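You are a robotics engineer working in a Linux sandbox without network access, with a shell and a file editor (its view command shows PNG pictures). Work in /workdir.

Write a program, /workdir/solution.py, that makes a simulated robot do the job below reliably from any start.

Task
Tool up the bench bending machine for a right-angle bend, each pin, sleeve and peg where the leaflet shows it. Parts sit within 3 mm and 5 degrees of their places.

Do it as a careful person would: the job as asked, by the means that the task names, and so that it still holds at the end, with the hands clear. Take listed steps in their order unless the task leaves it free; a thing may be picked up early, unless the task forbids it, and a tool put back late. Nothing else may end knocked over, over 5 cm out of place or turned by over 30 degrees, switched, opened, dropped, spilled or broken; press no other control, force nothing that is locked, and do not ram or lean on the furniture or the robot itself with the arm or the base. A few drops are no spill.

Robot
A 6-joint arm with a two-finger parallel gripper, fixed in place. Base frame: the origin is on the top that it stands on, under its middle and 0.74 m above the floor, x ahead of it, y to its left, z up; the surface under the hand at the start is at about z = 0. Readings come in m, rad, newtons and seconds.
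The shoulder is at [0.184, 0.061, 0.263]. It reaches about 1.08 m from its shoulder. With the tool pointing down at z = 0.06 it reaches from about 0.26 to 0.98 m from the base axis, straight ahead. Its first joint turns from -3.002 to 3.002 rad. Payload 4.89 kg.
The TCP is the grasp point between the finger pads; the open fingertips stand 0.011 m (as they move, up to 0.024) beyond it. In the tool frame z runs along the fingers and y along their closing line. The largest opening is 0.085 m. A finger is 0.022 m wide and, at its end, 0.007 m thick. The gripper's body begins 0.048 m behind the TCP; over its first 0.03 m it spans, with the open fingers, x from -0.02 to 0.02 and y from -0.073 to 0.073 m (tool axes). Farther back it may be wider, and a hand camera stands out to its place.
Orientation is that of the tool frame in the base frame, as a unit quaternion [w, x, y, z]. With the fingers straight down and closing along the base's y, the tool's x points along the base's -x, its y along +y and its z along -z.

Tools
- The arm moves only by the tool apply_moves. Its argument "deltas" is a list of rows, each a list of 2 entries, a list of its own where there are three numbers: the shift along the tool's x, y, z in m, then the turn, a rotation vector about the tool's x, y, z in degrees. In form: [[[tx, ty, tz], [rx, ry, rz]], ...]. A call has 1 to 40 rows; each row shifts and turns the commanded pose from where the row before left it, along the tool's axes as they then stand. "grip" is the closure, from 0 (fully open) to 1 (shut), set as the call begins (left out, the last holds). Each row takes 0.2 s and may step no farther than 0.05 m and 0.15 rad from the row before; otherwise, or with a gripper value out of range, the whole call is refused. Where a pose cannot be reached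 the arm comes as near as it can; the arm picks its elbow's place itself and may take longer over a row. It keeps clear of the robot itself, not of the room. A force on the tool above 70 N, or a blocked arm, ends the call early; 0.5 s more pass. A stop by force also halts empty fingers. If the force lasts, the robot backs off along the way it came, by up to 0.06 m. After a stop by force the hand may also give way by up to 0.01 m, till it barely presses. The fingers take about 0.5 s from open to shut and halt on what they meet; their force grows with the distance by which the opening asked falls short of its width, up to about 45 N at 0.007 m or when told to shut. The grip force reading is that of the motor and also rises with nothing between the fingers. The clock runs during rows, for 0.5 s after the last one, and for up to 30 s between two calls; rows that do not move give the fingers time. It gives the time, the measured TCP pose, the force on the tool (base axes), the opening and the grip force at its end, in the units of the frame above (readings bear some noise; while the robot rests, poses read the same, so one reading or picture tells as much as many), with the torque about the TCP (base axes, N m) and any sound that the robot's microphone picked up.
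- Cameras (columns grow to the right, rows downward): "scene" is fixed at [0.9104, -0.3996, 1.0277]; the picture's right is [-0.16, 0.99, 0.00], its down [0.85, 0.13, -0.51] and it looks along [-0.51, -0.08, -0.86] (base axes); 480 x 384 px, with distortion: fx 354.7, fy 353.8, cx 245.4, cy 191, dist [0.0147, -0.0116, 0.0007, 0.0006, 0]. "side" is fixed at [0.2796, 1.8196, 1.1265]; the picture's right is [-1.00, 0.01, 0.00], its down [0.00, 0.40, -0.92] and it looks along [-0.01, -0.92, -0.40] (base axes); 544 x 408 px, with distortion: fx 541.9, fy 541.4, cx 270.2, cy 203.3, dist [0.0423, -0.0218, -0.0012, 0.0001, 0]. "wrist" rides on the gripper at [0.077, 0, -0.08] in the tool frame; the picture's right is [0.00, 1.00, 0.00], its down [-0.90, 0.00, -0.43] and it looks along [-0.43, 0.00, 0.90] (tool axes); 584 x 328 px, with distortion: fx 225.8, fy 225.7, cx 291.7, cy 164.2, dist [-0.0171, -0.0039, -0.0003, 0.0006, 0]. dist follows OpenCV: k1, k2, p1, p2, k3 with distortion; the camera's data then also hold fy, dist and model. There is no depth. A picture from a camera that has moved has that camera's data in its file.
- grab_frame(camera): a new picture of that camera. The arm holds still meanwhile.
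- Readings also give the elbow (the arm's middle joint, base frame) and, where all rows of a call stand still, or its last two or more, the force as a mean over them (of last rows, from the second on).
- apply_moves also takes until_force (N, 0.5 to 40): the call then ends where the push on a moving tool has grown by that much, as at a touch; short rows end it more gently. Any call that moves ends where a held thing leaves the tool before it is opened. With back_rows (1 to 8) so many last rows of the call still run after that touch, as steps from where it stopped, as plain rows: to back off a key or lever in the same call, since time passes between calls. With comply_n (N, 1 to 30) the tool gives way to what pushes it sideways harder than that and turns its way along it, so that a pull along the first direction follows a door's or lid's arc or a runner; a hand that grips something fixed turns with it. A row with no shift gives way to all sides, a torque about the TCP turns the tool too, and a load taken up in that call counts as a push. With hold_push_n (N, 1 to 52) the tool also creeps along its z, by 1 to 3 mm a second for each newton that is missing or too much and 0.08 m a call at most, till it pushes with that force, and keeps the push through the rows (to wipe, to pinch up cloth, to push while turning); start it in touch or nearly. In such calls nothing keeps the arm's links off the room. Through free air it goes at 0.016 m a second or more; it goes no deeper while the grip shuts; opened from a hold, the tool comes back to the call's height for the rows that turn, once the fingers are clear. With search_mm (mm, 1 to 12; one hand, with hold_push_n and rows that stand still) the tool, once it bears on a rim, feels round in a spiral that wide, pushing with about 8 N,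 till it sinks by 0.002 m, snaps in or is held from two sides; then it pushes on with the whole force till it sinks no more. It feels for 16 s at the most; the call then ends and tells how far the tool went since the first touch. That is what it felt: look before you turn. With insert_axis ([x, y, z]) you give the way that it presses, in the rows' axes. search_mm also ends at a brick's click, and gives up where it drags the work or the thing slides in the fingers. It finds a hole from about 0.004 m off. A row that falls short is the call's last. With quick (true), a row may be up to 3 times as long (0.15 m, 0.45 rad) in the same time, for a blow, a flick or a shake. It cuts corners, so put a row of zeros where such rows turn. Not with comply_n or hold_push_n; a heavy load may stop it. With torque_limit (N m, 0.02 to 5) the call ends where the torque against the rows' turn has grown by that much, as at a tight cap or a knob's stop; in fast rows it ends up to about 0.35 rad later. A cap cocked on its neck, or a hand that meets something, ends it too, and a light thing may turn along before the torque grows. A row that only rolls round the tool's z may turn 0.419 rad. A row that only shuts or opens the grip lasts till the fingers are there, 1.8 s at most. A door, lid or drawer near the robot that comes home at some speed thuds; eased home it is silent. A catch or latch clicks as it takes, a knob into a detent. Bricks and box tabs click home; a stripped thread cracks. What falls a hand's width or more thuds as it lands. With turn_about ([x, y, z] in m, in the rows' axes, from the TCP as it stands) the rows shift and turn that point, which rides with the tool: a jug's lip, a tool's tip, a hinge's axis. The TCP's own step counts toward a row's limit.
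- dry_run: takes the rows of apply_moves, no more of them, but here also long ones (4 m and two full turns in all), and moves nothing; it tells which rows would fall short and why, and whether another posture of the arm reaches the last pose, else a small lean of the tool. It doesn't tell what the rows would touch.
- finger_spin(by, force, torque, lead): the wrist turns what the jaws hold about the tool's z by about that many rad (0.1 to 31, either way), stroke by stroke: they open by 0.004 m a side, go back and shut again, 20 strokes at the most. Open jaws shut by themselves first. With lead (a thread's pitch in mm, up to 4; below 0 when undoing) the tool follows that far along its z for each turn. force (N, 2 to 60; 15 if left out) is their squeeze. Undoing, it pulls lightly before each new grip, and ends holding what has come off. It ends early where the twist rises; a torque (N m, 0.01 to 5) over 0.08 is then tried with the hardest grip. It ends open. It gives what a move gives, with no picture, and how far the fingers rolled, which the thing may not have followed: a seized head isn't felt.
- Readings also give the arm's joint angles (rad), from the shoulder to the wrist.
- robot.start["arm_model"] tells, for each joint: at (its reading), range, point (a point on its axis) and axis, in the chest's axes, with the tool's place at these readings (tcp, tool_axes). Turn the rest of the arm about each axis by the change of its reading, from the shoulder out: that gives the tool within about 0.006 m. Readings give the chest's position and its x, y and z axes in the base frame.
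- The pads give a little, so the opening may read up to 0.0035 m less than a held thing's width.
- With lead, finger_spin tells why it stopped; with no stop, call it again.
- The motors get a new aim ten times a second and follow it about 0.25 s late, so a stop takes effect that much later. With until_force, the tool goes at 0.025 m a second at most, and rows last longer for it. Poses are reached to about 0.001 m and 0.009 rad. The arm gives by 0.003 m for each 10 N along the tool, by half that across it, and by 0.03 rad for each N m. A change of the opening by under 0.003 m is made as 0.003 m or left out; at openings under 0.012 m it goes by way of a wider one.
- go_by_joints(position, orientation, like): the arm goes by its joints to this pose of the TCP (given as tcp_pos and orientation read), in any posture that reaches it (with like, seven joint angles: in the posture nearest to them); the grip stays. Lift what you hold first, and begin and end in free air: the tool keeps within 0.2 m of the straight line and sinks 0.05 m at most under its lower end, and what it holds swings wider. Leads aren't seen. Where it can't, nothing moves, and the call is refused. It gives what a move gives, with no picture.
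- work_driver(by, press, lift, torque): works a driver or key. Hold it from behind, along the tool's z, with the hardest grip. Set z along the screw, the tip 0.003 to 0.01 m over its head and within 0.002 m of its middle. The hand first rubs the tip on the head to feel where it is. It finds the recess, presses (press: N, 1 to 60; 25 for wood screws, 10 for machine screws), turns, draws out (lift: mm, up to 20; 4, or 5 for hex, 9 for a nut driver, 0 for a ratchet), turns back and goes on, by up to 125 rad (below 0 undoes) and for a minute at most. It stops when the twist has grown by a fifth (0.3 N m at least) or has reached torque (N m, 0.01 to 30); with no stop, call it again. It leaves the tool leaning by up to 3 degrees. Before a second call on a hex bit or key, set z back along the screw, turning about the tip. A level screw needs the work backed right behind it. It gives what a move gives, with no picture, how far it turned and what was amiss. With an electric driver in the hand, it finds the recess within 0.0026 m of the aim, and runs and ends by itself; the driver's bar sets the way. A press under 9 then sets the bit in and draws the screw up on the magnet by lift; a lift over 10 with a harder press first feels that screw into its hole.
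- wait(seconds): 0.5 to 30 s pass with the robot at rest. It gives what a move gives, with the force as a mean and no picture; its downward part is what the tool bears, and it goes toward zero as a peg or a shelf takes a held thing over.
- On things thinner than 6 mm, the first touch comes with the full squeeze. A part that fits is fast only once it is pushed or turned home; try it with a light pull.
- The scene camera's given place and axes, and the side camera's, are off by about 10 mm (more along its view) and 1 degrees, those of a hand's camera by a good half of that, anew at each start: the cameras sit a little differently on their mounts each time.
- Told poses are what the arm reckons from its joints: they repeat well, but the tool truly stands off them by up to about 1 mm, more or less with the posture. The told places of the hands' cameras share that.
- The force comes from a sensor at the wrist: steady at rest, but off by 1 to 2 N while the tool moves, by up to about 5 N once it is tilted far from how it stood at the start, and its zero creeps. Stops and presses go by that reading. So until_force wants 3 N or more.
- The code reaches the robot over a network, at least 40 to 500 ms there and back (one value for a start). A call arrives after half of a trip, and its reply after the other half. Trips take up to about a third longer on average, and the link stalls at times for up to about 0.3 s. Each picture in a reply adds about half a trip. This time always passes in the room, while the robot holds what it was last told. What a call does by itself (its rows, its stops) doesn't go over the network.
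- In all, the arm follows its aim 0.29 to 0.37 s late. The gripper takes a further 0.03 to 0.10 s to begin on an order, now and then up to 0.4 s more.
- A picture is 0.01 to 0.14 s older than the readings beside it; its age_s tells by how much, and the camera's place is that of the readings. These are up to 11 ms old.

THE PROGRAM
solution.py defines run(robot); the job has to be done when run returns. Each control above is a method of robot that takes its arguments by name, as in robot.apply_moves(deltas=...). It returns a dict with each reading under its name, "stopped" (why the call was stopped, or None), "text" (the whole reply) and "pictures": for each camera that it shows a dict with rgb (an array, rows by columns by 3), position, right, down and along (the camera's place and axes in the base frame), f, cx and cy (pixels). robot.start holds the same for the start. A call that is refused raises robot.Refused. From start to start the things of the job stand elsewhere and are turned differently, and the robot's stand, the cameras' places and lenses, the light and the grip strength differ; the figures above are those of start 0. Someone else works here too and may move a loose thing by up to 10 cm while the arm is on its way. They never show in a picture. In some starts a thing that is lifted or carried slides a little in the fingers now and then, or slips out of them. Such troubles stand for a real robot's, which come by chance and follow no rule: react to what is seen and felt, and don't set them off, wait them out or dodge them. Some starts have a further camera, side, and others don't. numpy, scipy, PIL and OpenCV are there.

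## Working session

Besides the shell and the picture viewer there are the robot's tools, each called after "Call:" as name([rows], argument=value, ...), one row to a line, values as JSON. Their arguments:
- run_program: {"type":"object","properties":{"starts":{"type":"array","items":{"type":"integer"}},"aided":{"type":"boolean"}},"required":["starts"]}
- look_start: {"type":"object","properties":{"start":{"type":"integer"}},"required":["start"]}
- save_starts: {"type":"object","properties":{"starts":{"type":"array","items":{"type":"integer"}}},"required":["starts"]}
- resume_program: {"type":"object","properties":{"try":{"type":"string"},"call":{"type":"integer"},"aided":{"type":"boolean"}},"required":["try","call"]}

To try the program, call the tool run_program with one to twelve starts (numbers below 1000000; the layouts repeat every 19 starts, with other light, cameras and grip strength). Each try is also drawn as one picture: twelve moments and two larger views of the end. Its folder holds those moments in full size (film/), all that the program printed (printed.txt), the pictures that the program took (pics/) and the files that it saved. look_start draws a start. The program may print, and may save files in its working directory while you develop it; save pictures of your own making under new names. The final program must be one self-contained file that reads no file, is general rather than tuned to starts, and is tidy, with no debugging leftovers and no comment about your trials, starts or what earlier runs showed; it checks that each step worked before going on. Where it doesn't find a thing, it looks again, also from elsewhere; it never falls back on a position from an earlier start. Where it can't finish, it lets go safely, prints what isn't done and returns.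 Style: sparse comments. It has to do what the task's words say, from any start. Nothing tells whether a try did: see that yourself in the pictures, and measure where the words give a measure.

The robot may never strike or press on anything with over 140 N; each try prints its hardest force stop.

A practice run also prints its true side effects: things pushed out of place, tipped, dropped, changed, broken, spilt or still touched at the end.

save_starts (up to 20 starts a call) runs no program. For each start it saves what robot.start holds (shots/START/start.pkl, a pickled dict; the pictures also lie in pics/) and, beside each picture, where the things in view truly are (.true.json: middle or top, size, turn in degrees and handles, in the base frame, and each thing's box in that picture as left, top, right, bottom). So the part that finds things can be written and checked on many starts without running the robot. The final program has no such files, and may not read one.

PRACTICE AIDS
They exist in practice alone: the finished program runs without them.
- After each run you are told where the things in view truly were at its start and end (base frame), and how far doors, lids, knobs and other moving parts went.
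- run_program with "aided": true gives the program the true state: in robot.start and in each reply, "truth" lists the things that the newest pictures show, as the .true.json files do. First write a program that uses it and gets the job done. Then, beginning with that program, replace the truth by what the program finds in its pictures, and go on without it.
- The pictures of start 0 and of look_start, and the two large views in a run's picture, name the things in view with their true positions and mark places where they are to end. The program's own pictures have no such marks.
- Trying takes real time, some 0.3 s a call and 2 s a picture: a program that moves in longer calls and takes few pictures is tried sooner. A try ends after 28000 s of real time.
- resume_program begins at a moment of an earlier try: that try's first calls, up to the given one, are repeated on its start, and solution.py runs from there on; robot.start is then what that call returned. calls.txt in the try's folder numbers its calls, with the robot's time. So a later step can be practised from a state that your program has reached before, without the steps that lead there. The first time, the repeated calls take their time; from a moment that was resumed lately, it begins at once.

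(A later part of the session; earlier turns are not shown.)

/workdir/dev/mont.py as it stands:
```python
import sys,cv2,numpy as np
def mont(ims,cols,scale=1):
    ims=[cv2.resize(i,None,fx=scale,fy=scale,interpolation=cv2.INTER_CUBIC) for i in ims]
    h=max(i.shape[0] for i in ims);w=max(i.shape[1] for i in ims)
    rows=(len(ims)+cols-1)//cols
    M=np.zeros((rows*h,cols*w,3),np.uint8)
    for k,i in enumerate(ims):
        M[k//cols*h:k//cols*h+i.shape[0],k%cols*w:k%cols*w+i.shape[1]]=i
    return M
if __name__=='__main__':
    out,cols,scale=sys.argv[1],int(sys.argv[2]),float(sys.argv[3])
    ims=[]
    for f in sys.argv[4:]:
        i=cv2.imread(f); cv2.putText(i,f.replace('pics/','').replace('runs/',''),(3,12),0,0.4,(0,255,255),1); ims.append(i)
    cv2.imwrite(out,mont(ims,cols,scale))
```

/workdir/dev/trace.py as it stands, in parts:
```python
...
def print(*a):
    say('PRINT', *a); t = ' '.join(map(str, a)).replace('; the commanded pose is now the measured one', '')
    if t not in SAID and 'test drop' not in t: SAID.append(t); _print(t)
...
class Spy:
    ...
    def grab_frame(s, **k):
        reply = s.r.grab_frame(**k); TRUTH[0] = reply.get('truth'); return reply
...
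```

Call:
run_program(starts=[5001,5002,5003,5004,5005,5006,5007,5008,5009,5010,5011,5012])

```text
start 5001: the program ran to its end; ended at 468 s after 222 calls; force stops 0; side effects: none; picture: runs/027_start5001/film.png
truly, at the start (base frame, m): hardened pin middle [0.522, -0.615, 0.039], turned 104.0 degrees; large former middle [0.009, -0.285, 0.015], turned -67.0 degrees; hardened pin middle [0.406, -0.697, 0.043], turned 131.0 degrees; bright roller middle [0.197, -0.271, 0.015], turned -96.0 degrees; hardened pin middle [0.503, -0.682, 0.039], turned -118.0 degrees; stop sleeve middle [0.001, -0.394, 0.019], turned -143.0 degrees; angle peg middle [0.306, -0.685, 0.024], turned -180.0 degrees
truly, at the end (base frame, m): hardened pin middle [0.191, -0.427, 0.081], turned 79.0 degrees; large former middle [0.19, -0.51, 0.087], turned -10.0 degrees; hardened pin middle [0.329, -0.566, 0.081], turned 128.0 degrees; bright roller middle [0.191, -0.427, 0.087], turned -94.0 degrees; hardened pin middle [0.191, -0.509, 0.081], turned -140.0 degrees; stop sleeve middle [0.329, -0.566, 0.091], turned -38.0 degrees; angle peg middle [0.11, -0.59, 0.074], turned -135.0 degrees

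start 5002: the program ran to its end; ended at 370 s after 176 calls; force stops 0; side effects: none; picture: runs/027_start5002/film.png
truly, at the start (base frame, m): hardened pin middle [0.478, -0.712, 0.039], turned 42.0 degrees; large former middle [-0.132, -0.297, 0.015], turned -39.0 degrees; hardened pin middle [0.464, -0.596, 0.039], turned -103.0 degrees; bright roller middle [0.106, -0.234, 0.015], turned -132.0 degrees; hardened pin middle [0.471, -0.643, 0.039], turned 142.0 degrees; stop sleeve middle [-0.08, -0.371, 0.019], turned 89.0 degrees; angle peg middle [0.393, -0.53, 0.024], turned -25.0 degrees; pin holder middle [0.373, -0.74, 0.014], turned 127.0 degrees
truly, at the end (base frame, m): hardened pin middle [0.147, -0.529, 0.081], turned 21.0 degrees; large former middle [0.147, -0.529, 0.087], turned 34.0 degrees; hardened pin middle [0.276, -0.605, 0.081], turned -121.0 degrees; bright roller middle [0.16, -0.447, 0.087], turned -108.0 degrees; hardened pin middle [0.16, -0.447, 0.081], turned 114.0 degrees; stop sleeve middle [0.276, -0.605, 0.091], turned 154.0 degrees; angle peg middle [0.055, -0.596, 0.074], turned -65.0 degrees; pin holder middle [0.373, -0.74, 0.014], turned 127.0 degrees

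start 5003: the program ran to its end; ended at 425 s after 190 calls; force stops 0; side effects: none; picture: runs/027_start5003/film.png
truly, at the start (base frame, m): hardened pin middle [0.496, -0.531, 0.039], turned -68.0 degrees; large former middle [-0.072, -0.34, 0.015], turned 10.0 degrees; hardened pin middle [0.422, -0.424, 0.039], turned 159.0 degrees; bright roller middle [0.229, -0.346, 0.015], turned -112.0 degrees; hardened pin middle [0.403, -0.776, 0.039], turned -126.0 degrees; stop sleeve middle [-0.146, -0.264, 0.019], turned 145.0 degrees; angle peg middle [0.238, -0.748, 0.03], turned 140.0 degrees; pin holder middle [0.276, -0.743, 0.014], turned 140.0 degrees; leaflet middle [-0.278, -0.423, 0.133], turned 120.0 degrees
truly, at the end (base frame, m): hardened pin middle [0.105, -0.425, 0.081], turned -110.0 degrees; large former middle [0.101, -0.507, 0.087], turned 55.0 degrees; hardened pin middle [0.236, -0.572, 0.081], turned 132.0 degrees; bright roller middle [0.105, -0.425, 0.087], turned -135.0 degrees; hardened pin middle [0.101, -0.507, 0.081], turned -153.0 degrees; stop sleeve middle [0.236, -0.572, 0.091], turned -147.0 degrees; angle peg middle [0.014, -0.583, 0.075], turned 114.0 degrees; pin holder middle [0.276, -0.743, 0.014], turned 140.0 degrees; leaflet middle [-0.278, -0.423, 0.133], turned 120.0 degrees

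start 5004: the program ran to its end; ended at 1048 s after 444 calls; force stops 0; side effects: bb roller on the floor; picture: runs/027_start5004/film.png
truly, at the start (base frame, m): hardened pin middle [0.417, -0.656, 0.039], turned 60.0 degrees; large former middle [-0.148, -0.3, 0.015], turned 64.0 degrees; hardened pin middle [0.442, -0.603, 0.039], turned 14.0 degrees; bright roller middle [0.238, -0.457, 0.015], turned 31.0 degrees; hardened pin middle [0.208, -0.91, 0.039], turned -102.0 degrees; stop sleeve middle [-0.04, -0.393, 0.019], turned -10.0 degrees; angle peg middle [0.171, -0.871, 0.024], turned 163.0 degrees
truly, at the end (base frame, m): hardened pin middle [0.096, -0.533, 0.081], turned 28.0 degrees; large former middle [0.08, -0.615, 0.087], turned 144.0 degrees; hardened pin middle [0.08, -0.614, 0.081], turned -12.0 degrees; bright roller middle [1.901, -0.154, -0.721], turned 176.0 degrees; hardened pin middle [0.207, -0.694, 0.081], turned -100.0 degrees; stop sleeve middle [0.206, -0.694, 0.091], turned 48.0 degrees; angle peg middle [-0.013, -0.679, 0.074], turned 146.0 degrees; pin holder middle [0.3, -0.833, 0.014], turned 125.0 degrees
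The bright roller on the front right pin: stopped on the way: stopped in row 8: the held thing left the tool; the commanded pose is now the measured one
The bright roller on the front right pin: it was not found
The bright roller on the front right pin: it was not found
The bright roller on the front right pin: it was not found
The bright roller on the front right pin: it was not found
The bright roller on the front right pin: it was not found
Not done: bright roller on the front right pin

start 5005: the program ran to its end; ended at 566 s after 261 calls; force stops 0; side effects: none; picture: runs/027_start5005/film.png
truly, at the start (base frame, m): hardened pin middle [0.539, -0.465, 0.039], turned -113.0 degrees; large former middle [0.097, -0.29, 0.015], turned 150.0 degrees; hardened pin middle [0.562, -0.604, 0.043], turned 146.0 degrees; bright roller middle [-0.023, -0.24, 0.015], turned 74.0 degrees; hardened pin middle [0.665, -0.739, 0.039], turned 112.0 degrees; stop sleeve middle [0.006, -0.44, 0.019], turned -20.0 degrees; angle peg middle [0.465, -0.762, 0.024], turned -164.0 degrees; leaflet middle [-0.156, -0.562, 0.133], turned 145.0 degrees
truly, at the end (base frame, m): hardened pin middle [0.266, -0.439, 0.081], turned -142.0 degrees; large former middle [0.283, -0.519, 0.087], turned -170.0 degrees; hardened pin middle [0.43, -0.546, 0.081], turned 136.0 degrees; bright roller middle [0.266, -0.439, 0.087], turned 108.0 degrees; hardened pin middle [0.283, -0.519, 0.081], turned 86.0 degrees; stop sleeve middle [0.43, -0.547, 0.091], turned 36.0 degrees; angle peg middle [0.22, -0.615, 0.074], turned 179.0 degrees; pin holder middle [0.568, -0.642, 0.014], turned 146.0 degrees
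The pin front right in the turntable: stopped on the way: stopped in row 15: the held thing left the tool; the commanded pose is now the measured one
The bright roller on the front right pin: it slipped out of the fingers

start 5006: the program ran to its end; ended at 471 s after 213 calls; force stops 0; side effects: none; picture: runs/027_start5006/film.png
truly, at the start (base frame, m): hardened pin middle [0.583, -0.701, 0.039], turned 40.0 degrees; large former middle [-0.009, -0.323, 0.015], turned -123.0 degrees; hardened pin middle [0.48, -0.46, 0.039], turned 18.0 degrees; bright roller middle [0.282, -0.262, 0.015], turned -152.0 degrees; hardened pin middle [0.435, -0.758, 0.039], turned 110.0 degrees; stop sleeve middle [-0.129, -0.381, 0.019], turned -10.0 degrees; angle peg middle [0.501, -0.558, 0.024], turned 56.0 degrees
truly, at the end (base frame, m): hardened pin middle [0.175, -0.424, 0.081], turned 10.0 degrees; large former middle [0.183, -0.505, 0.087], turned -77.0 degrees; hardened pin middle [0.183, -0.506, 0.081], turned -12.0 degrees; bright roller middle [0.176, -0.425, 0.087], turned -163.0 degrees; hardened pin middle [0.327, -0.548, 0.081], turned 106.0 degrees; stop sleeve middle [0.327, -0.548, 0.091], turned 45.0 degrees; angle peg middle [0.111, -0.595, 0.074], turned 16.0 degrees; pin holder middle [0.454, -0.657, 0.014], turned 141.0 degrees
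The bright roller on the front right pin: the fingers missed

start 5007: the program ran to its end; ended at 437 s after 215 calls; force stops 0; side effects: none; picture: runs/027_start5007/film.png
truly, at the start (base frame, m): hardened pin middle [0.664, 0.126, 0.039], turned 35.0 degrees; large former middle [0.49, 0.107, 0.015], turned -164.0 degrees; hardened pin middle [0.668, 0.05, 0.01], turned 5.0 degrees; bright roller middle [0.243, -0.199, 0.015], turned 118.0 degrees; hardened pin middle [0.738, -0.191, 0.039], turned 49.0 degrees; stop sleeve middle [0.11, -0.23, 0.019], turned -59.0 degrees; angle peg middle [0.708, -0.093, 0.024], turned 82.0 degrees
truly, at the end (base frame, m): hardened pin middle [0.412, -0.078, 0.081], turned -2.0 degrees; large former middle [0.476, -0.128, 0.087], turned 165.0 degrees; hardened pin middle [0.606, -0.053, 0.081], turned -21.0 degrees; bright roller middle [0.412, -0.079, 0.087], turned 164.0 degrees; hardened pin middle [0.477, -0.128, 0.081], turned 39.0 degrees; stop sleeve middle [0.606, -0.053, 0.091], turned -27.0 degrees; angle peg middle [0.492, -0.242, 0.074], turned -129.0 degrees

start 5008: the program ran to its end; ended at 409 s after 194 calls; force stops 0; side effects: none; picture: runs/027_start5008/film.png
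truly, at the start (base frame, m): hardened pin middle [0.506, -0.512, 0.039], turned -132.0 degrees; large former middle [0.067, -0.323, 0.015], turned -18.0 degrees; hardened pin middle [0.457, -0.629, 0.043], turned 154.0 degrees; bright roller middle [0.408, -0.307, 0.015], turned 158.0 degrees; hardened pin middle [0.574, -0.623, 0.039], turned -45.0 degrees; stop sleeve middle [-0.062, -0.344, 0.019], turned 139.0 degrees; angle peg middle [0.404, -0.7, 0.03], turned 49.0 degrees; leaflet middle [-0.244, -0.451, 0.133], turned 135.0 degrees
truly, at the end (base frame, m): hardened pin middle [0.387, -0.55, 0.081], turned -144.0 degrees; large former middle [0.242, -0.506, 0.087], turned 19.0 degrees; hardened pin middle [0.236, -0.424, 0.081], turned 139.0 degrees; bright roller middle [0.236, -0.424, 0.087], turned 135.0 degrees; hardened pin middle [0.243, -0.506, 0.081], turned -65.0 degrees; stop sleeve middle [0.386, -0.55, 0.091], turned -146.0 degrees; angle peg middle [0.171, -0.594, 0.074], turned 37.0 degrees; pin holder middle [0.468, -0.665, 0.014], turned 154.0 degrees

start 5009: the program ran to its end; ended at 412 s after 201 calls; force stops 0; side effects: none; picture: runs/027_start5009/film.png
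truly, at the start (base frame, m): hardened pin middle [0.146, 0.76, 0.039], turned 148.0 degrees; large former middle [0.275, 0.134, 0.015], turned -14.0 degrees; hardened pin middle [0.171, 0.601, 0.039], turned 74.0 degrees; bright roller middle [0.279, -0.008, 0.015], turned -109.0 degrees; hardened pin middle [0.312, 0.719, 0.039], turned 17.0 degrees; stop sleeve middle [0.22, 0.068, 0.019], turned -178.0 degrees; angle peg middle [0.418, 0.628, 0.011], turned -171.0 degrees
truly, at the end (base frame, m): hardened pin middle [0.314, 0.367, 0.081], turned 108.0 degrees; large former middle [0.315, 0.367, 0.087], turned 21.0 degrees; hardened pin middle [0.283, 0.513, 0.081], turned 62.0 degrees; bright roller middle [0.246, 0.32, 0.087], turned -35.0 degrees; hardened pin middle [0.246, 0.321, 0.081], turned -4.0 degrees; stop sleeve middle [0.284, 0.513, 0.091], turned -76.0 degrees; angle peg middle [0.427, 0.345, 0.074], turned -23.0 degrees

start 5010: the program ran to its end; ended at 346 s after 172 calls; force stops 0; side effects: none; picture: runs/027_start5010/film.png
truly, at the start (base frame, m): hardened pin middle [0.458, -0.622, 0.039], turned -123.0 degrees; large former middle [0.178, -0.267, 0.015], turned 160.0 degrees; hardened pin middle [0.404, -0.509, 0.039], turned 87.0 degrees; bright roller middle [0.048, -0.309, 0.015], turned 62.0 degrees; hardened pin middle [0.48, -0.687, 0.039], turned -2.0 degrees; stop sleeve middle [-0.087, -0.412, 0.019], turned -32.0 degrees; angle peg middle [0.275, -0.788, 0.03], turned 147.0 degrees
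truly, at the end (base frame, m): hardened pin middle [0.18, -0.456, 0.081], turned -147.0 degrees; large former middle [0.169, -0.537, 0.087], turned 163.0 degrees; hardened pin middle [0.169, -0.537, 0.081], turned 65.0 degrees; bright roller middle [0.18, -0.456, 0.087], turned 100.0 degrees; hardened pin middle [0.3, -0.61, 0.081], turned -15.0 degrees; stop sleeve middle [0.3, -0.611, 0.091], turned 36.0 degrees; angle peg middle [0.08, -0.608, 0.074], turned 131.0 degrees; pin holder middle [0.312, -0.779, 0.014], turned 147.0 degrees

start 5011: the program ran to its end; ended at 439 s after 209 calls; force stops 0; side effects: none; picture: runs/027_start5011/film.png
truly, at the start (base frame, m): hardened pin middle [0.56, -0.483, 0.039], turned 139.0 degrees; large former middle [0.299, -0.221, 0.015], turned 138.0 degrees; hardened pin middle [0.511, -0.431, 0.039], turned -144.0 degrees; bright roller middle [-0.161, -0.327, 0.015], turned -143.0 degrees; hardened pin middle [0.458, -0.712, 0.043], turned 165.0 degrees; stop sleeve middle [-0.034, -0.36, 0.019], turned -165.0 degrees; angle peg middle [0.324, -0.65, 0.024], turned 165.0 degrees; leaflet middle [-0.253, -0.454, 0.133], turned 145.0 degrees
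truly, at the end (base frame, m): hardened pin middle [0.183, -0.465, 0.081], turned 96.0 degrees; large former middle [0.183, -0.465, 0.087], turned 116.0 degrees; hardened pin middle [0.328, -0.499, 0.081], turned 139.0 degrees; bright roller middle [0.17, -0.384, 0.087], turned -108.0 degrees; hardened pin middle [0.17, -0.384, 0.081], turned 135.0 degrees; stop sleeve middle [0.328, -0.5, 0.091], turned -105.0 degrees; angle peg middle [0.115, -0.558, 0.074], turned 145.0 degrees
The pin in the centre of the turntable: stopped on the way: stopped in row 5: the held thing left the tool; the commanded pose is now the measured one

start 5012: the program ran to its end; ended at 526 s after 267 calls; force stops 0; side effects: none; picture: runs/027_start5012/film.png
truly, at the start (base frame, m): hardened pin middle [0.607, -0.507, 0.039], turned -99.0 degrees; large former middle [0.369, -0.159, 0.015], turned 38.0 degrees; hardened pin middle [0.556, -0.314, 0.039], turned -175.0 degrees; bright roller middle [0.036, -0.409, 0.015], turned 50.0 degrees; hardened pin middle [0.611, -0.588, 0.039], turned -141.0 degrees; stop sleeve middle [0.1, -0.269, 0.019], turned 168.0 degrees; angle peg middle [0.525, -0.621, 0.028], turned 100.0 degrees
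truly, at the end (base frame, m): 
The pin front right in the turntable: stopped on the way: stopped in row 5: the held thing left the tool; the commanded pose is now the measured one
The pin front right in the turntable: stopped on the way: stopped in row 4: the held thing left the tool; the commanded pose is now the measured one
```

View /workdir/runs/027_start5004/film.png

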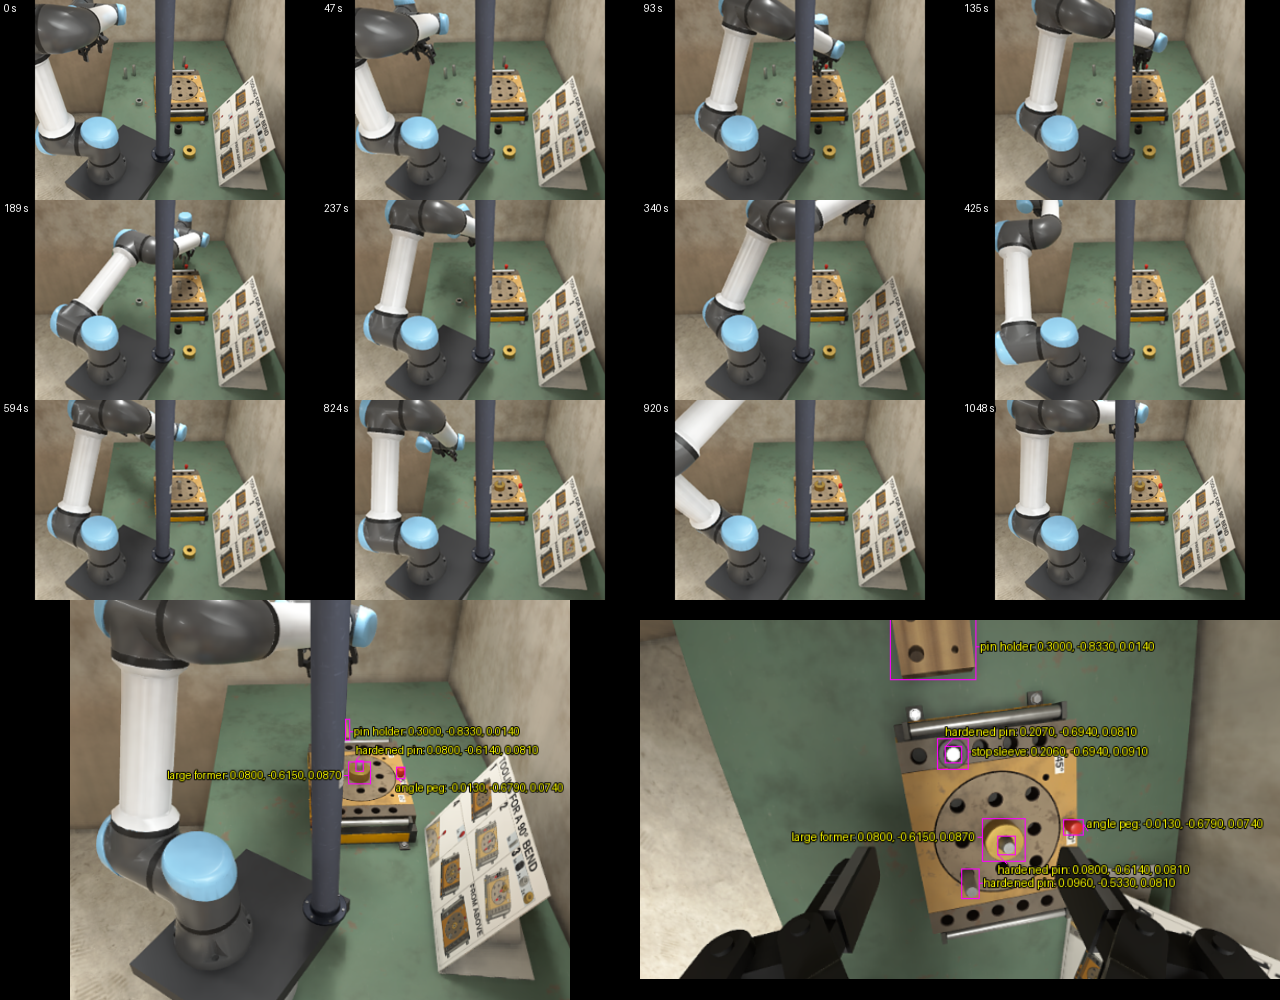

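View /workdir/runs/027_start5012/film.png

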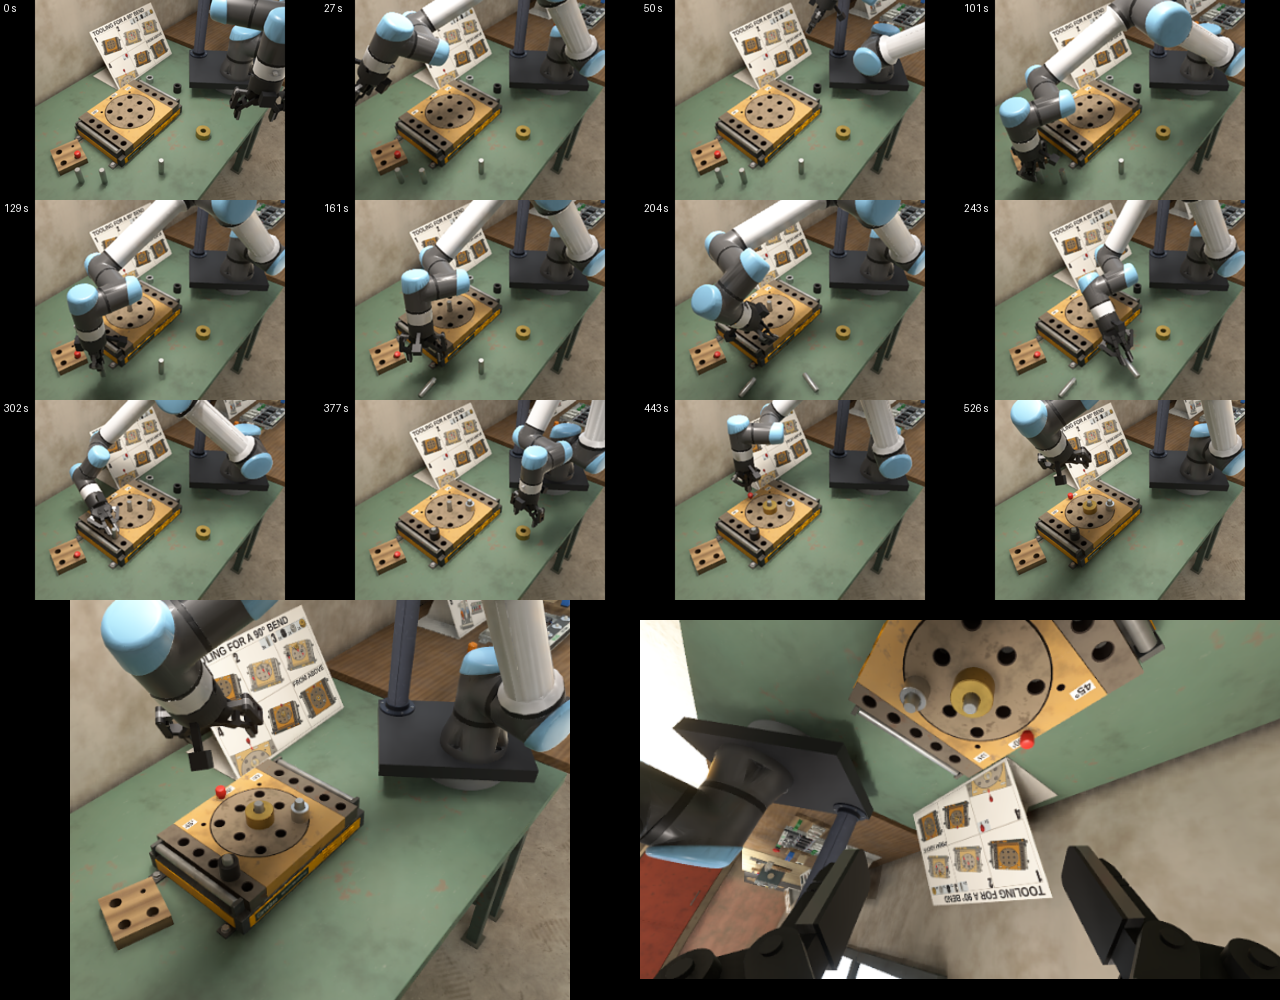

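```bash
cd /workdir && ls runs/027_start5004/pics/*.png | xargs -n1 basename | sed 's/_wrist.png//' | tr '\n' ' '; echo; sed -n 112,140p runs/027_start5004/calls.txt; cat runs/027_start5004/pics/004_wrist.json | head -c 700
```

```text
000_scene.png 000_side.png 000 004 007 009 012 014 017 021 024 026 029 032 034 037 040 042 045 049 060 067 071 074 076 080 090 100 103 113 122 125 136 145 148 163 165 167 169 172 174 176 179 181 183 185 189 191 193 195 198 200 202 204 207 209 211 213 216 218 220 222 224 227 229 231 233 236 238 240 242 244 246 249 251 253 255 257 260 262 264 266 268 270 273 275 277 279 281 283 285 288 290 292 294 300 310 318 321 324 328 333 339 354 357 359 361 363 366 368 370 372 374 376 378 380 383 385 387 389 391 393 395 397 399 402 404 406 408 410 412 414 416 418 420 423 425 427 429 431 433 435 437 439 441 447 449 451 453 455 457 459 461 463 466 468 470 472 474 476 478 480 482 484 486 488 491 493 495 
112 240.4 s apply_moves
113 241.5 s apply_moves
114 242.6 s apply_moves
115 245.6 s apply_moves
116 247.3 s apply_moves
117 249.4 s apply_moves
118 249.6 s grab_frame
119 251.5 s apply_moves
120 255.8 s apply_moves
121 256.1 s grab_frame
122 257.4 s apply_moves
123 261.6 s apply_moves
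124 262.9 s apply_moves
125 267.0 s apply_moves
126 269.3 s apply_moves
127 270.4 s apply_moves
128 271.4 s apply_moves
129 272.5 s apply_moves
130 273.8 s apply_moves
131 278.7 s apply_moves
132 280.4 s apply_moves
133 282.3 s apply_moves
134 282.6 s grab_frame
135 286.1 s apply_moves
136 286.4 s grab_frame
137 289.3 s apply_moves
138 289.6 s grab_frame
139 293.0 s apply_moves
140 293.2 s grab_frame
{"position": [0.4469, -0.392, 0.4262], "right": [-0.7115, -0.7027, -0.003], "down": [-0.4661, 0.4686, 0.7504], "along": [-0.5259, 0.5353, -0.6609], "f": 225.8, "cx": 291.7, "cy": 164.2, "fy": 225.7, "dist": [-0.0171, -0.0039, -0.0003, 0.0006, 0], "model": "radial", "age_s": 0.031}
```

```bash
cd /workdir && python3 dev/mont.py tmp/m.png 2 1 runs/027_start5004/pics/{148,163,165,167}_wrist.png; cat dev/trace.py; cat dev/drops.py
```

```text
# ==== development tracing (not part of the final program)
import pickle, time, traceback
np.set_printoptions(precision=3, suppress=True, linewidth=170)
LOG = []; REC = []; T0 = time.time()
def say(*a):
    LOG.append('%4d ' % (time.time() - T0) + ' '.join(str(x) for x in a))
def short(x):
    if isinstance(x, Part): return '%s@%s ax%s' % (x.kind.name[-6:], (x.centre * 1000).round(1), x.axis.round(2))
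    if isinstance(x, Kind): return x.name
    if isinstance(x, Slot): return x.kind.name + ' ' + x.name
    if isinstance(x, Frame): return 'F%s %.1f' % ((x.origin[:2] * 1000).round(1), np.degrees(x.yaw))
    if isinstance(x, (Grasp, Place)): return 'cost %.1f lean %d %s' % (x.cost, np.degrees(np.arcsin(x.way[0][1][2, 0])), 'F' * int(x.entry[4] < 0))
    if isinstance(x, View): return 'v%d' % getattr(x, 'n', -1)
    if isinstance(x, (list, tuple)): return '[' + ', '.join(short(y) for y in x) + ']'
    if isinstance(x, (float, np.floating)): return '%.4g' % x
    if isinstance(x, np.ndarray) and x.size > 6: return 'arr%s' % (x.shape,)
    return str(x)
DEPTH = [0]; JOB = [None]
def wrap(cls, name, after=None, enter=False):
    f = getattr(cls, name)
    def g(self, *a, **k):
        if isinstance(self, Pilot): JOB[0] = self
        head = ' ' * DEPTH[0] + name + '(' + ', '.join(short(x) for x in list(a) + list(k.values())) + ')'
        if enter: say(head)
        DEPTH[0] += 1
        try: r = f(self, *a, **k)
        except Exception as e:
            DEPTH[0] -= 1; say(head, '!!', repr(e)[:150]); raise
        DEPTH[0] -= 1
        if not enter or r is not None: say(head if not enter else ' ' * DEPTH[0] + name, '->', short(r), after(self, *a) if after else '')
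        return r
    setattr(cls, name, g)
for n in ('seek', 'leaflet', 'holder'): wrap(Finder, n)
for n in ('advance', 'search', 'examine', 'inspect', 'put', 'set_down', 'verify', 'approach'): wrap(Job, n, enter=True)
for n in ('pick', 'press_home', 'recheck', 'look_at', 'flip_wrist', 'rise'): wrap(Job, n, lambda s, *a: 'p%s o%.4f' % ((s.arm.p * 1000).round(1), s.arm.opening))
wrap(Job, 'confirm_machine'); Job.confirm_machine = (lambda f: lambda s, g: bool(f(s, g)))(Surveyor.confirm_machine)
_cg = Job.check_grip
def check_grip(self, d):
    say(' ' * DEPTH[0] + 'believed', short(self.held), 'o%.4f' % self.arm.opening); return _cg(self, d)
Job.check_grip = check_grip
wrap(Job, 'check_grip', lambda s, d: short(s.held) + ' v%d' % (len(REC) - 1))
wrap(Job, 'lower', lambda s, pl, d: 'off %s f%s' % (((s.arm.p - pl.way[-1][0]) * 1000).round(1), s.arm.force.round(0)))
wrap(Arm, 'press', lambda s, *a: 'p%s f%s %s' % ((s.p * 1000).round(1), s.force.round(0), (s.stopped or '')[:90]))
_follow = Arm.follow
def follow(self, *a, **k):
    r = _follow(self, *a, **k)
    if not r: say(' ' * DEPTH[0] + 'follow stopped', (self.p * 1000).round(1), (self.stopped or 'REACH %s' % self.q)[:110])
    return r
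Arm.follow = follow
_merit = Finder.merit
def merit(self, part):
    m = _merit(self, part)
    import sys
    who = sys._getframe(1).f_code.co_name
    if who in ('verify', 'inspect', 'misses', 'in_hand') and (who != 'misses' or m < 0.2): say(' ' * DEPTH[0] + 'merit', who, '%.2f' % m, short(part))
    return m
Finder.merit = merit
_print = print; SAID = []
def print(*a):
    say('PRINT', *a); t = ' '.join(map(str, a)).replace('; the commanded pose is now the measured one', '')
    if t not in SAID and 'test drop' not in t: SAID.append(t); _print(t)
_init = View.__init__
def init(self, picture):
    _init(self, picture); self.picture = picture
View.__init__ = init
_snap = Pilot.snap
def snap(self):
    v = _snap(self); v.n = len(REC); w = self.world
    REC.append(dict(picture=dict(v.picture, rgb=cv2.imencode('.png', v.rgb)[1]), q=self.arm.q, p=self.arm.p, axes=self.arm.axes, opening=self.arm.opening, truth=TRUTH[0],
                    held=self.held and (self.held.kind.name, self.held.centre, self.held.axis), parts=[(p.kind.name, p.centre, p.axis) for p in w.parts],
                    holder=w.holder and (*w.holder.origin[:2], w.holder.yaw), leaflet=w.leaflet and (*w.leaflet.origin[:2], w.leaflet.yaw)))
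    return v
Pilot.snap = snap
_run = run
TRUTH = [None]; LATEST = {}
def true_loose(kind):
    return [(np.array(t['centre']), t['tilt']) for r in REC[-6:] for t in r['truth'] or [] if t['name'].endswith(kind.name)]
_ex = Job.examine
def examine(self, part):
    r = _ex(self, part); T = true_loose(part.kind)
    if T:
        c, tilt = min(T[::-1], key=lambda t: norm(t[0] - (r or part).centre))
        say(' ' * DEPTH[0] + 'TRUTH', 'found' if r else 'rejected', 'err %.1f' % (1000 * norm(c - (r or part).centre)), part.kind.name, 'local', (self.world.machine.local(c) * 1000).round(), 'tilt', tilt, 'v%d' % (len(REC) - 1))
    return r
Job.examine = examine
class Spy:
    def __init__(s, r): s.r = r
    def __getattr__(s, n): return getattr(s.r, n)
    def grab_frame(s, **k):
        reply = s.r.grab_frame(**k); TRUTH[0] = reply.get('truth'); return reply
def run(robot):
    robot = Spy(robot)
    try: _run(robot)
    except Exception: print(traceback.format_exc()[-900:])
    finally:
        job = JOB[0]; m = job.world.machine
        print('cpu', round(time.process_time()), 'views', len(REC), 'machine', short(m))
        open('log.txt', 'w').write('\n'.join(LOG) + '\n')
        pickle.dump(dict(rec=REC, mount=job.mount, machine=(*m.origin[:2], m.yaw), truth=None, bench=job.bench), open('survey.pkl', 'wb'))


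# ==== development only: let parts fall on purpose, by opening the fingers, to practise the recovery
_travel = Job.travel; DROPS = {}; DRNG = np.random.default_rng()
def travel(self, goal):
    key = len(self.open_slots()) if self.held else None
    if self.held and DROPS.get(key, 0) < 1 and forward(goal)[0][2] > 0.11:
        DROPS[key] = DROPS.get(key, 0) + 1
        path = self.route(self.posture(), goal)
        poses = [pose for a, b in zip(path, path[1:]) for pose in poses_along(a, b)]
        self.arm.follow(poses[:max(1, round(DRNG.uniform(0.05, 0.85) * len(poses)))])
        say('TEST DROP at', (self.world.machine.local(self.held.moved(*self.arm.aim).centre) * 1000).round())
        self.arm.grip(self.held.span + 0.004); self.arm.grip(0)
        raise Trouble('test drop')
    return _travel(self, goal)
Job.travel = travel
```

View /workdir/tmp/m.png

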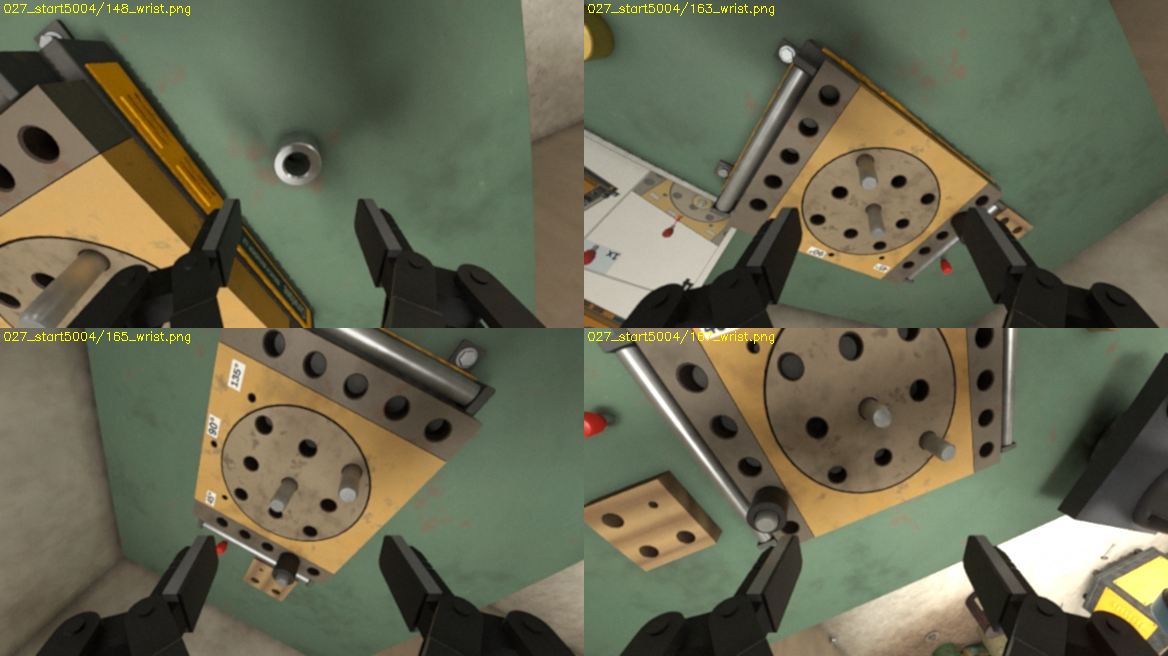

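Call:
run_program(starts=[5013,5014,5015,5016,5017,5018,5019,5020,5021,5022,5023,5024])

```text
start 5013: the program ran to its end; ended at 426 s after 194 calls; force stops 0; side effects: none; picture: runs/028_start5013/film.png
truly, at the start (base frame, m): hardened pin middle [0.546, -0.606, 0.043], turned -179.0 degrees; large former middle [0.288, -0.125, 0.015], turned 35.0 degrees; hardened pin middle [0.428, -0.352, 0.039], turned -137.0 degrees; bright roller middle [0.041, -0.247, 0.015], turned 159.0 degrees; hardened pin middle [0.587, -0.674, 0.039], turned 113.0 degrees; stop sleeve middle [-0.027, -0.29, 0.019], turned 150.0 degrees; angle peg middle [0.421, -0.587, 0.024], turned 5.0 degrees; pin holder middle [0.521, -0.634, 0.014], turned -179.0 degrees
truly, at the end (base frame, m): hardened pin middle [0.232, -0.423, 0.081], turned 161.0 degrees; large former middle [0.232, -0.423, 0.087], turned 17.0 degrees; hardened pin middle [0.38, -0.449, 0.081], turned -114.0 degrees; bright roller middle [0.214, -0.344, 0.087], turned -135.0 degrees; hardened pin middle [0.215, -0.343, 0.081], turned 93.0 degrees; stop sleeve middle [0.38, -0.449, 0.091], turned -134.0 degrees; angle peg middle [0.17, -0.52, 0.074], turned -18.0 degrees; pin holder middle [0.521, -0.634, 0.014], turned -179.0 degrees

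start 5014: the program ran to its end; ended at 397 s after 212 calls; force stops 0; side effects: none; picture: runs/028_start5014/film.png
truly, at the start (base frame, m): hardened pin middle [0.508, -0.51, 0.039], turned 111.0 degrees; large former middle [0.027, -0.28, 0.015], turned -169.0 degrees; hardened pin middle [0.449, -0.483, 0.039], turned -73.0 degrees; bright roller middle [-0.119, -0.41, 0.015], turned 124.0 degrees; hardened pin middle [0.484, -0.766, 0.043], turned 142.0 degrees; stop sleeve middle [-0.016, -0.393, 0.019], turned -155.0 degrees; angle peg middle [0.4, -0.707, 0.011], turned -123.0 degrees
truly, at the end (base frame, m): hardened pin middle [0.187, -0.446, 0.081], turned 79.0 degrees; large former middle [0.194, -0.528, 0.087], turned -115.0 degrees; hardened pin middle [0.194, -0.528, 0.081], turned -106.0 degrees; bright roller middle [0.187, -0.446, 0.087], turned 163.0 degrees; hardened pin middle [0.337, -0.572, 0.081], turned 132.0 degrees; stop sleeve middle [0.337, -0.572, 0.091], turned -100.0 degrees; angle peg middle [0.122, -0.616, 0.074], turned -51.0 degrees

start 5015: the program ran to its end; ended at 448 s after 216 calls; force stops 0; side effects: none; picture: runs/028_start5015/film.png
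truly, at the start (base frame, m): hardened pin middle [0.58, -0.593, 0.039], turned -81.0 degrees; large former middle [0.161, -0.271, 0.015], turned 158.0 degrees; hardened pin middle [0.398, -0.475, 0.039], turned 52.0 degrees; bright roller middle [-0.067, -0.289, 0.015], turned -55.0 degrees; hardened pin middle [0.501, -0.497, 0.039], turned -24.0 degrees; stop sleeve middle [0.024, -0.353, 0.019], turned 93.0 degrees; angle peg middle [0.367, -0.766, 0.011], turned -94.0 degrees; leaflet middle [-0.252, -0.421, 0.133], turned 122.0 degrees
truly, at the end (base frame, m): hardened pin middle [0.187, -0.457, 0.081], turned -108.0 degrees; large former middle [0.189, -0.539, 0.087], turned 169.0 degrees; hardened pin middle [0.328, -0.593, 0.081], turned 44.0 degrees; bright roller middle [0.186, -0.458, 0.087], turned -17.0 degrees; hardened pin middle [0.189, -0.539, 0.081], turned -54.0 degrees; stop sleeve middle [0.328, -0.594, 0.091], turned 156.0 degrees; angle peg middle [0.109, -0.621, 0.074], turned -22.0 degrees

start 5016: the program ran to its end; ended at 510 s after 206 calls; force stops 0; side effects: none; picture: runs/028_start5016/film.png
truly, at the start (base frame, m): hardened pin middle [0.601, -0.397, 0.039], turned -174.0 degrees; large former middle [0.373, -0.248, 0.015], turned 109.0 degrees; hardened pin middle [0.569, -0.462, 0.039], turned -77.0 degrees; bright roller middle [0.223, -0.157, 0.015], turned -180.0 degrees; hardened pin middle [0.547, -0.718, 0.039], turned -24.0 degrees; angle peg middle [0.46, -0.579, 0.024], turned 99.0 degrees
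truly, at the end (base frame, m): hardened pin middle [0.249, -0.322, 0.081], turned 152.0 degrees; large former middle [0.259, -0.403, 0.087], turned 89.0 degrees; hardened pin middle [0.403, -0.443, 0.081], turned -90.0 degrees; bright roller middle [0.249, -0.322, 0.087], turned 165.0 degrees; hardened pin middle [0.258, -0.404, 0.081], turned -44.0 degrees; stop sleeve middle [0.403, -0.444, 0.091], turned -111.0 degrees; angle peg middle [0.188, -0.494, 0.074], turned 77.0 degrees; pin holder middle [0.532, -0.55, 0.014], turned 142.0 degrees

start 5017: the program ran to its end; ended at 418 s after 181 calls; force stops 0; side effects: none; picture: runs/028_start5017/film.png
truly, at the start (base frame, m): hardened pin middle [0.415, -0.727, 0.039], turned 97.0 degrees; large former middle [-0.018, -0.334, 0.015], turned -59.0 degrees; hardened pin middle [0.323, -0.75, 0.039], turned 150.0 degrees; bright roller middle [0.316, -0.536, 0.015], turned 34.0 degrees; hardened pin middle [0.495, -0.844, 0.039], turned -157.0 degrees; stop sleeve middle [-0.155, -0.424, 0.019], turned 118.0 degrees; angle peg middle [0.251, -0.833, 0.024], turned 131.0 degrees
truly, at the end (base frame, m): hardened pin middle [0.137, -0.537, 0.081], turned 69.0 degrees; large former middle [0.131, -0.618, 0.087], turned -29.0 degrees; hardened pin middle [0.266, -0.684, 0.081], turned 143.0 degrees; bright roller middle [0.136, -0.536, 0.087], turned 18.0 degrees; hardened pin middle [0.131, -0.618, 0.081], turned 173.0 degrees; stop sleeve middle [0.266, -0.684, 0.091], turned 168.0 degrees; angle peg middle [0.046, -0.695, 0.074], turned 112.0 degrees

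start 5018: the program ran to its end; ended at 629 s after 295 calls; force stops 0; side effects: none; picture: runs/028_start5018/film.png
truly, at the start (base frame, m): hardened pin middle [0.737, -0.611, 0.039], turned 162.0 degrees; large former middle [-0.031, -0.365, 0.015], turned 155.0 degrees; hardened pin middle [0.576, -0.491, 0.039], turned 1.0 degrees; bright roller middle [0.406, -0.279, 0.015], turned -57.0 degrees; hardened pin middle [0.533, -0.713, 0.043], turned 147.0 degrees; stop sleeve middle [0.109, -0.424, 0.019], turned -55.0 degrees; angle peg middle [0.489, -0.684, 0.03], turned 147.0 degrees
truly, at the end (base frame, m): hardened pin middle [0.309, -0.513, 0.081], turned 128.0 degrees; large former middle [0.309, -0.513, 0.087], turned -129.0 degrees; hardened pin middle [0.457, -0.533, 0.081], turned -9.0 degrees; bright roller middle [0.288, -0.435, 0.087], turned -77.0 degrees; hardened pin middle [0.288, -0.434, 0.081], turned 134.0 degrees; stop sleeve middle [0.458, -0.533, 0.091], turned -75.0 degrees; angle peg middle [0.251, -0.613, 0.074], turned 129.0 degrees; pin holder middle [0.526, -0.675, 0.014], turned 147.0 degrees
The pin front right in the turntable: it slipped out of the fingers
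The stop sleeve on the pin in the left rail: it slipped out of the fingers
The stop sleeve on the pin in the left rail: the fingers missed
The large former on the centre pin: it slipped out of the fingers

start 5019: the program ran to its end; ended at 488 s after 231 calls; force stops 0; side effects: none; picture: runs/028_start5019/film.png
truly, at the start (base frame, m): hardened pin middle [0.541, -0.649, 0.039], turned -84.0 degrees; large former middle [0.284, -0.38, 0.015], turned 37.0 degrees; hardened pin middle [0.452, -0.516, 0.039], turned 7.0 degrees; bright roller middle [-0.021, -0.369, 0.015], turned -135.0 degrees; hardened pin middle [0.31, -0.726, 0.039], turned -103.0 degrees; stop sleeve middle [-0.078, -0.327, 0.019], turned -48.0 degrees; angle peg middle [0.391, -0.724, 0.03], turned 134.0 degrees
truly, at the end (base frame, m): hardened pin middle [0.177, -0.462, 0.081], turned -116.0 degrees; large former middle [0.177, -0.543, 0.087], turned 27.0 degrees; hardened pin middle [0.176, -0.543, 0.081], turned -16.0 degrees; bright roller middle [0.176, -0.462, 0.087], turned -99.0 degrees; hardened pin middle [0.314, -0.601, 0.081], turned -95.0 degrees; stop sleeve middle [0.314, -0.602, 0.091], turned 14.0 degrees; angle peg middle [0.094, -0.624, 0.074], turned 104.0 degrees; pin holder middle [0.429, -0.723, 0.014], turned 134.0 degrees
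The pin in the left rail: it slipped out of the fingers
The large former on the centre pin: it slipped out of the fingers

start 5020: the program ran to its end; ended at 580 s after 245 calls; force stops 0; side effects: none; picture: runs/028_start5020/film.png
truly, at the start (base frame, m): hardened pin middle [0.522, -0.615, 0.039], turned 104.0 degrees; large former middle [0.009, -0.285, 0.015], turned -67.0 degrees; hardened pin middle [0.406, -0.697, 0.043], turned 131.0 degrees; bright roller middle [0.197, -0.271, 0.015], turned -96.0 degrees; hardened pin middle [0.503, -0.682, 0.039], turned -118.0 degrees; stop sleeve middle [0.001, -0.394, 0.019], turned -143.0 degrees; angle peg middle [0.306, -0.685, 0.024], turned -180.0 degrees; leaflet middle [-0.225, -0.492, 0.133], turned 134.0 degrees
truly, at the end (base frame, m): hardened pin middle [0.192, -0.427, 0.081], turned 82.0 degrees; large former middle [0.191, -0.509, 0.087], turned -7.0 degrees; hardened pin middle [0.33, -0.566, 0.081], turned 124.0 degrees; bright roller middle [0.191, -0.427, 0.087], turned -94.0 degrees; hardened pin middle [0.191, -0.509, 0.081], turned -140.0 degrees; stop sleeve middle [0.33, -0.566, 0.091], turned -28.0 degrees; angle peg middle [0.11, -0.591, 0.075], turned -135.0 degrees
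The angle peg in the 90 degree hole: it stood proud
The angle peg in the 90 degree hole: it stood proud

start 5021: the program ran to its end; ended at 698 s after 273 calls; force stops 0; side effects: none; picture: runs/028_start5021/film.png
truly, at the start (base frame, m): hardened pin middle [0.478, -0.712, 0.039], turned 42.0 degrees; large former middle [-0.132, -0.297, 0.015], turned -39.0 degrees; hardened pin middle [0.464, -0.596, 0.039], turned -103.0 degrees; bright roller middle [0.106, -0.234, 0.015], turned -132.0 degrees; hardened pin middle [0.471, -0.643, 0.039], turned 142.0 degrees; stop sleeve middle [-0.08, -0.371, 0.019], turned 89.0 degrees; angle peg middle [0.393, -0.53, 0.024], turned -25.0 degrees
truly, at the end (base frame, m): hardened pin middle [0.148, -0.527, 0.081], turned 23.0 degrees; large former middle [0.148, -0.527, 0.087], turned 36.0 degrees; hardened pin middle [0.16, -0.446, 0.081], turned -129.0 degrees; bright roller middle [0.16, -0.447, 0.087], turned -108.0 degrees; hardened pin middle [0.276, -0.604, 0.081], turned 127.0 degrees; stop sleeve middle [0.276, -0.604, 0.091], turned 22.0 degrees; angle peg middle [0.056, -0.596, 0.074], turned -57.0 degrees; leaflet middle [-0.256, -0.43, 0.133], turned 132.0 degrees
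The stop sleeve on the pin in the left rail: it slipped out of the fingers
The large former on the centre pin: it slipped out of the fingers

start 5022: the program ran to its end; ended at 408 s after 180 calls; force stops 0; side effects: none; picture: runs/028_start5022/film.png
truly, at the start (base frame, m): hardened pin middle [0.496, -0.531, 0.039], turned -68.0 degrees; large former middle [-0.072, -0.34, 0.015], turned 10.0 degrees; hardened pin middle [0.422, -0.424, 0.039], turned 159.0 degrees; bright roller middle [0.229, -0.346, 0.015], turned -112.0 degrees; hardened pin middle [0.403, -0.776, 0.039], turned -126.0 degrees; stop sleeve middle [-0.146, -0.264, 0.019], turned 145.0 degrees; angle peg middle [0.238, -0.748, 0.03], turned 140.0 degrees
truly, at the end (base frame, m): hardened pin middle [0.234, -0.572, 0.081], turned -90.0 degrees; large former middle [0.099, -0.507, 0.087], turned 55.0 degrees; hardened pin middle [0.105, -0.425, 0.081], turned 122.0 degrees; bright roller middle [0.105, -0.425, 0.087], turned -128.0 degrees; hardened pin middle [0.099, -0.507, 0.081], turned -148.0 degrees; stop sleeve middle [0.234, -0.572, 0.091], turned -147.0 degrees; angle peg middle [0.015, -0.582, 0.074], turned -45.0 degrees; pin holder middle [0.276, -0.743, 0.014], turned 140.0 degrees

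start 5023: the program ran to its end; ended at 422 s after 179 calls; force stops 0; side effects: none; picture: runs/028_start5023/film.png
truly, at the start (base frame, m): hardened pin middle [0.417, -0.656, 0.039], turned 60.0 degrees; large former middle [-0.148, -0.3, 0.015], turned 64.0 degrees; hardened pin middle [0.442, -0.603, 0.039], turned 14.0 degrees; bright roller middle [0.238, -0.457, 0.015], turned 31.0 degrees; hardened pin middle [0.208, -0.91, 0.039], turned -102.0 degrees; stop sleeve middle [-0.04, -0.393, 0.019], turned -10.0 degrees; angle peg middle [0.171, -0.871, 0.024], turned 163.0 degrees
truly, at the end (base frame, m): hardened pin middle [0.095, -0.534, 0.081], turned 26.0 degrees; large former middle [0.081, -0.613, 0.087], turned 144.0 degrees; hardened pin middle [0.081, -0.613, 0.081], turned -21.0 degrees; bright roller middle [0.095, -0.534, 0.087], turned 9.0 degrees; hardened pin middle [0.207, -0.695, 0.081], turned -100.0 degrees; stop sleeve middle [0.207, -0.695, 0.091], turned 47.0 degrees; angle peg middle [-0.013, -0.679, 0.074], turned 160.0 degrees; pin holder middle [0.3, -0.833, 0.014], turned 125.0 degrees

start 5024: the program ran to its end; ended at 388 s after 186 calls; force stops 0; side effects: none; picture: runs/028_start5024/film.png
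truly, at the start (base frame, m): hardened pin middle [0.539, -0.465, 0.039], turned -113.0 degrees; large former middle [0.097, -0.29, 0.015], turned 150.0 degrees; hardened pin middle [0.562, -0.604, 0.043], turned 146.0 degrees; bright roller middle [-0.023, -0.24, 0.015], turned 74.0 degrees; hardened pin middle [0.665, -0.739, 0.039], turned 112.0 degrees; stop sleeve middle [0.006, -0.44, 0.019], turned -20.0 degrees; angle peg middle [0.465, -0.762, 0.024], turned -164.0 degrees; leaflet middle [-0.156, -0.562, 0.133], turned 145.0 degrees
truly, at the end (base frame, m): hardened pin middle [0.267, -0.439, 0.081], turned -143.0 degrees; large former middle [0.283, -0.519, 0.087], turned -170.0 degrees; hardened pin middle [0.43, -0.547, 0.081], turned 134.0 degrees; bright roller middle [0.267, -0.439, 0.087], turned 154.0 degrees; hardened pin middle [0.283, -0.519, 0.081], turned 84.0 degrees; stop sleeve middle [0.43, -0.547, 0.091], turned 31.0 degrees; angle peg middle [0.22, -0.614, 0.074], turned 176.0 degrees
```

```bash
cd /workdir && cp solution.py tmp/final_v1.py && md5sum solution.py && for r in 028_start5020 027_start5003 027_start5012 026_start120; do tail -n 2 runs/$r/calls.txt; done; cat > solution.py <<'E'
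def run(robot):
    seen = {}
    for camera in ('wrist', 'scene'):
        for t in robot.grab_frame(camera=camera).get('truth') or []:
            seen[t['name'], tuple(t['centre'])] = t['tilt']
    print('; '.join('%s %s tilt %s' % (n, c, t) for (n, c), t in seen.items()))
E
cp solution.py dev/probe.py; ls runs/028_start5020/pics/*.png | xargs -n1 basename | sed 's/_wrist.png//' | tr '\n' ' '
```

```text
2de85f9f2218b5f3914d94c68ed9747a  solution.py
244 573.7 s grab_frame
245 580.1 s apply_moves
189 418.3 s grab_frame
190 424.8 s apply_moves
266 519.7 s grab_frame
267 525.9 s apply_moves
189 445.4 s grab_frame
190 451.6 s apply_moves
000_scene.png 000_side.png 000 004 006 009 011 014 016 019 022 024 027 030 032 035 037 040 044 054 063 067 077 087 091 101 110 117 127 134 140 148 154 160 170 178 181 184 187 193 200 208 211 213 216 219 226 244 246 249 257 259 261 270 272 275 278 280 282 
```

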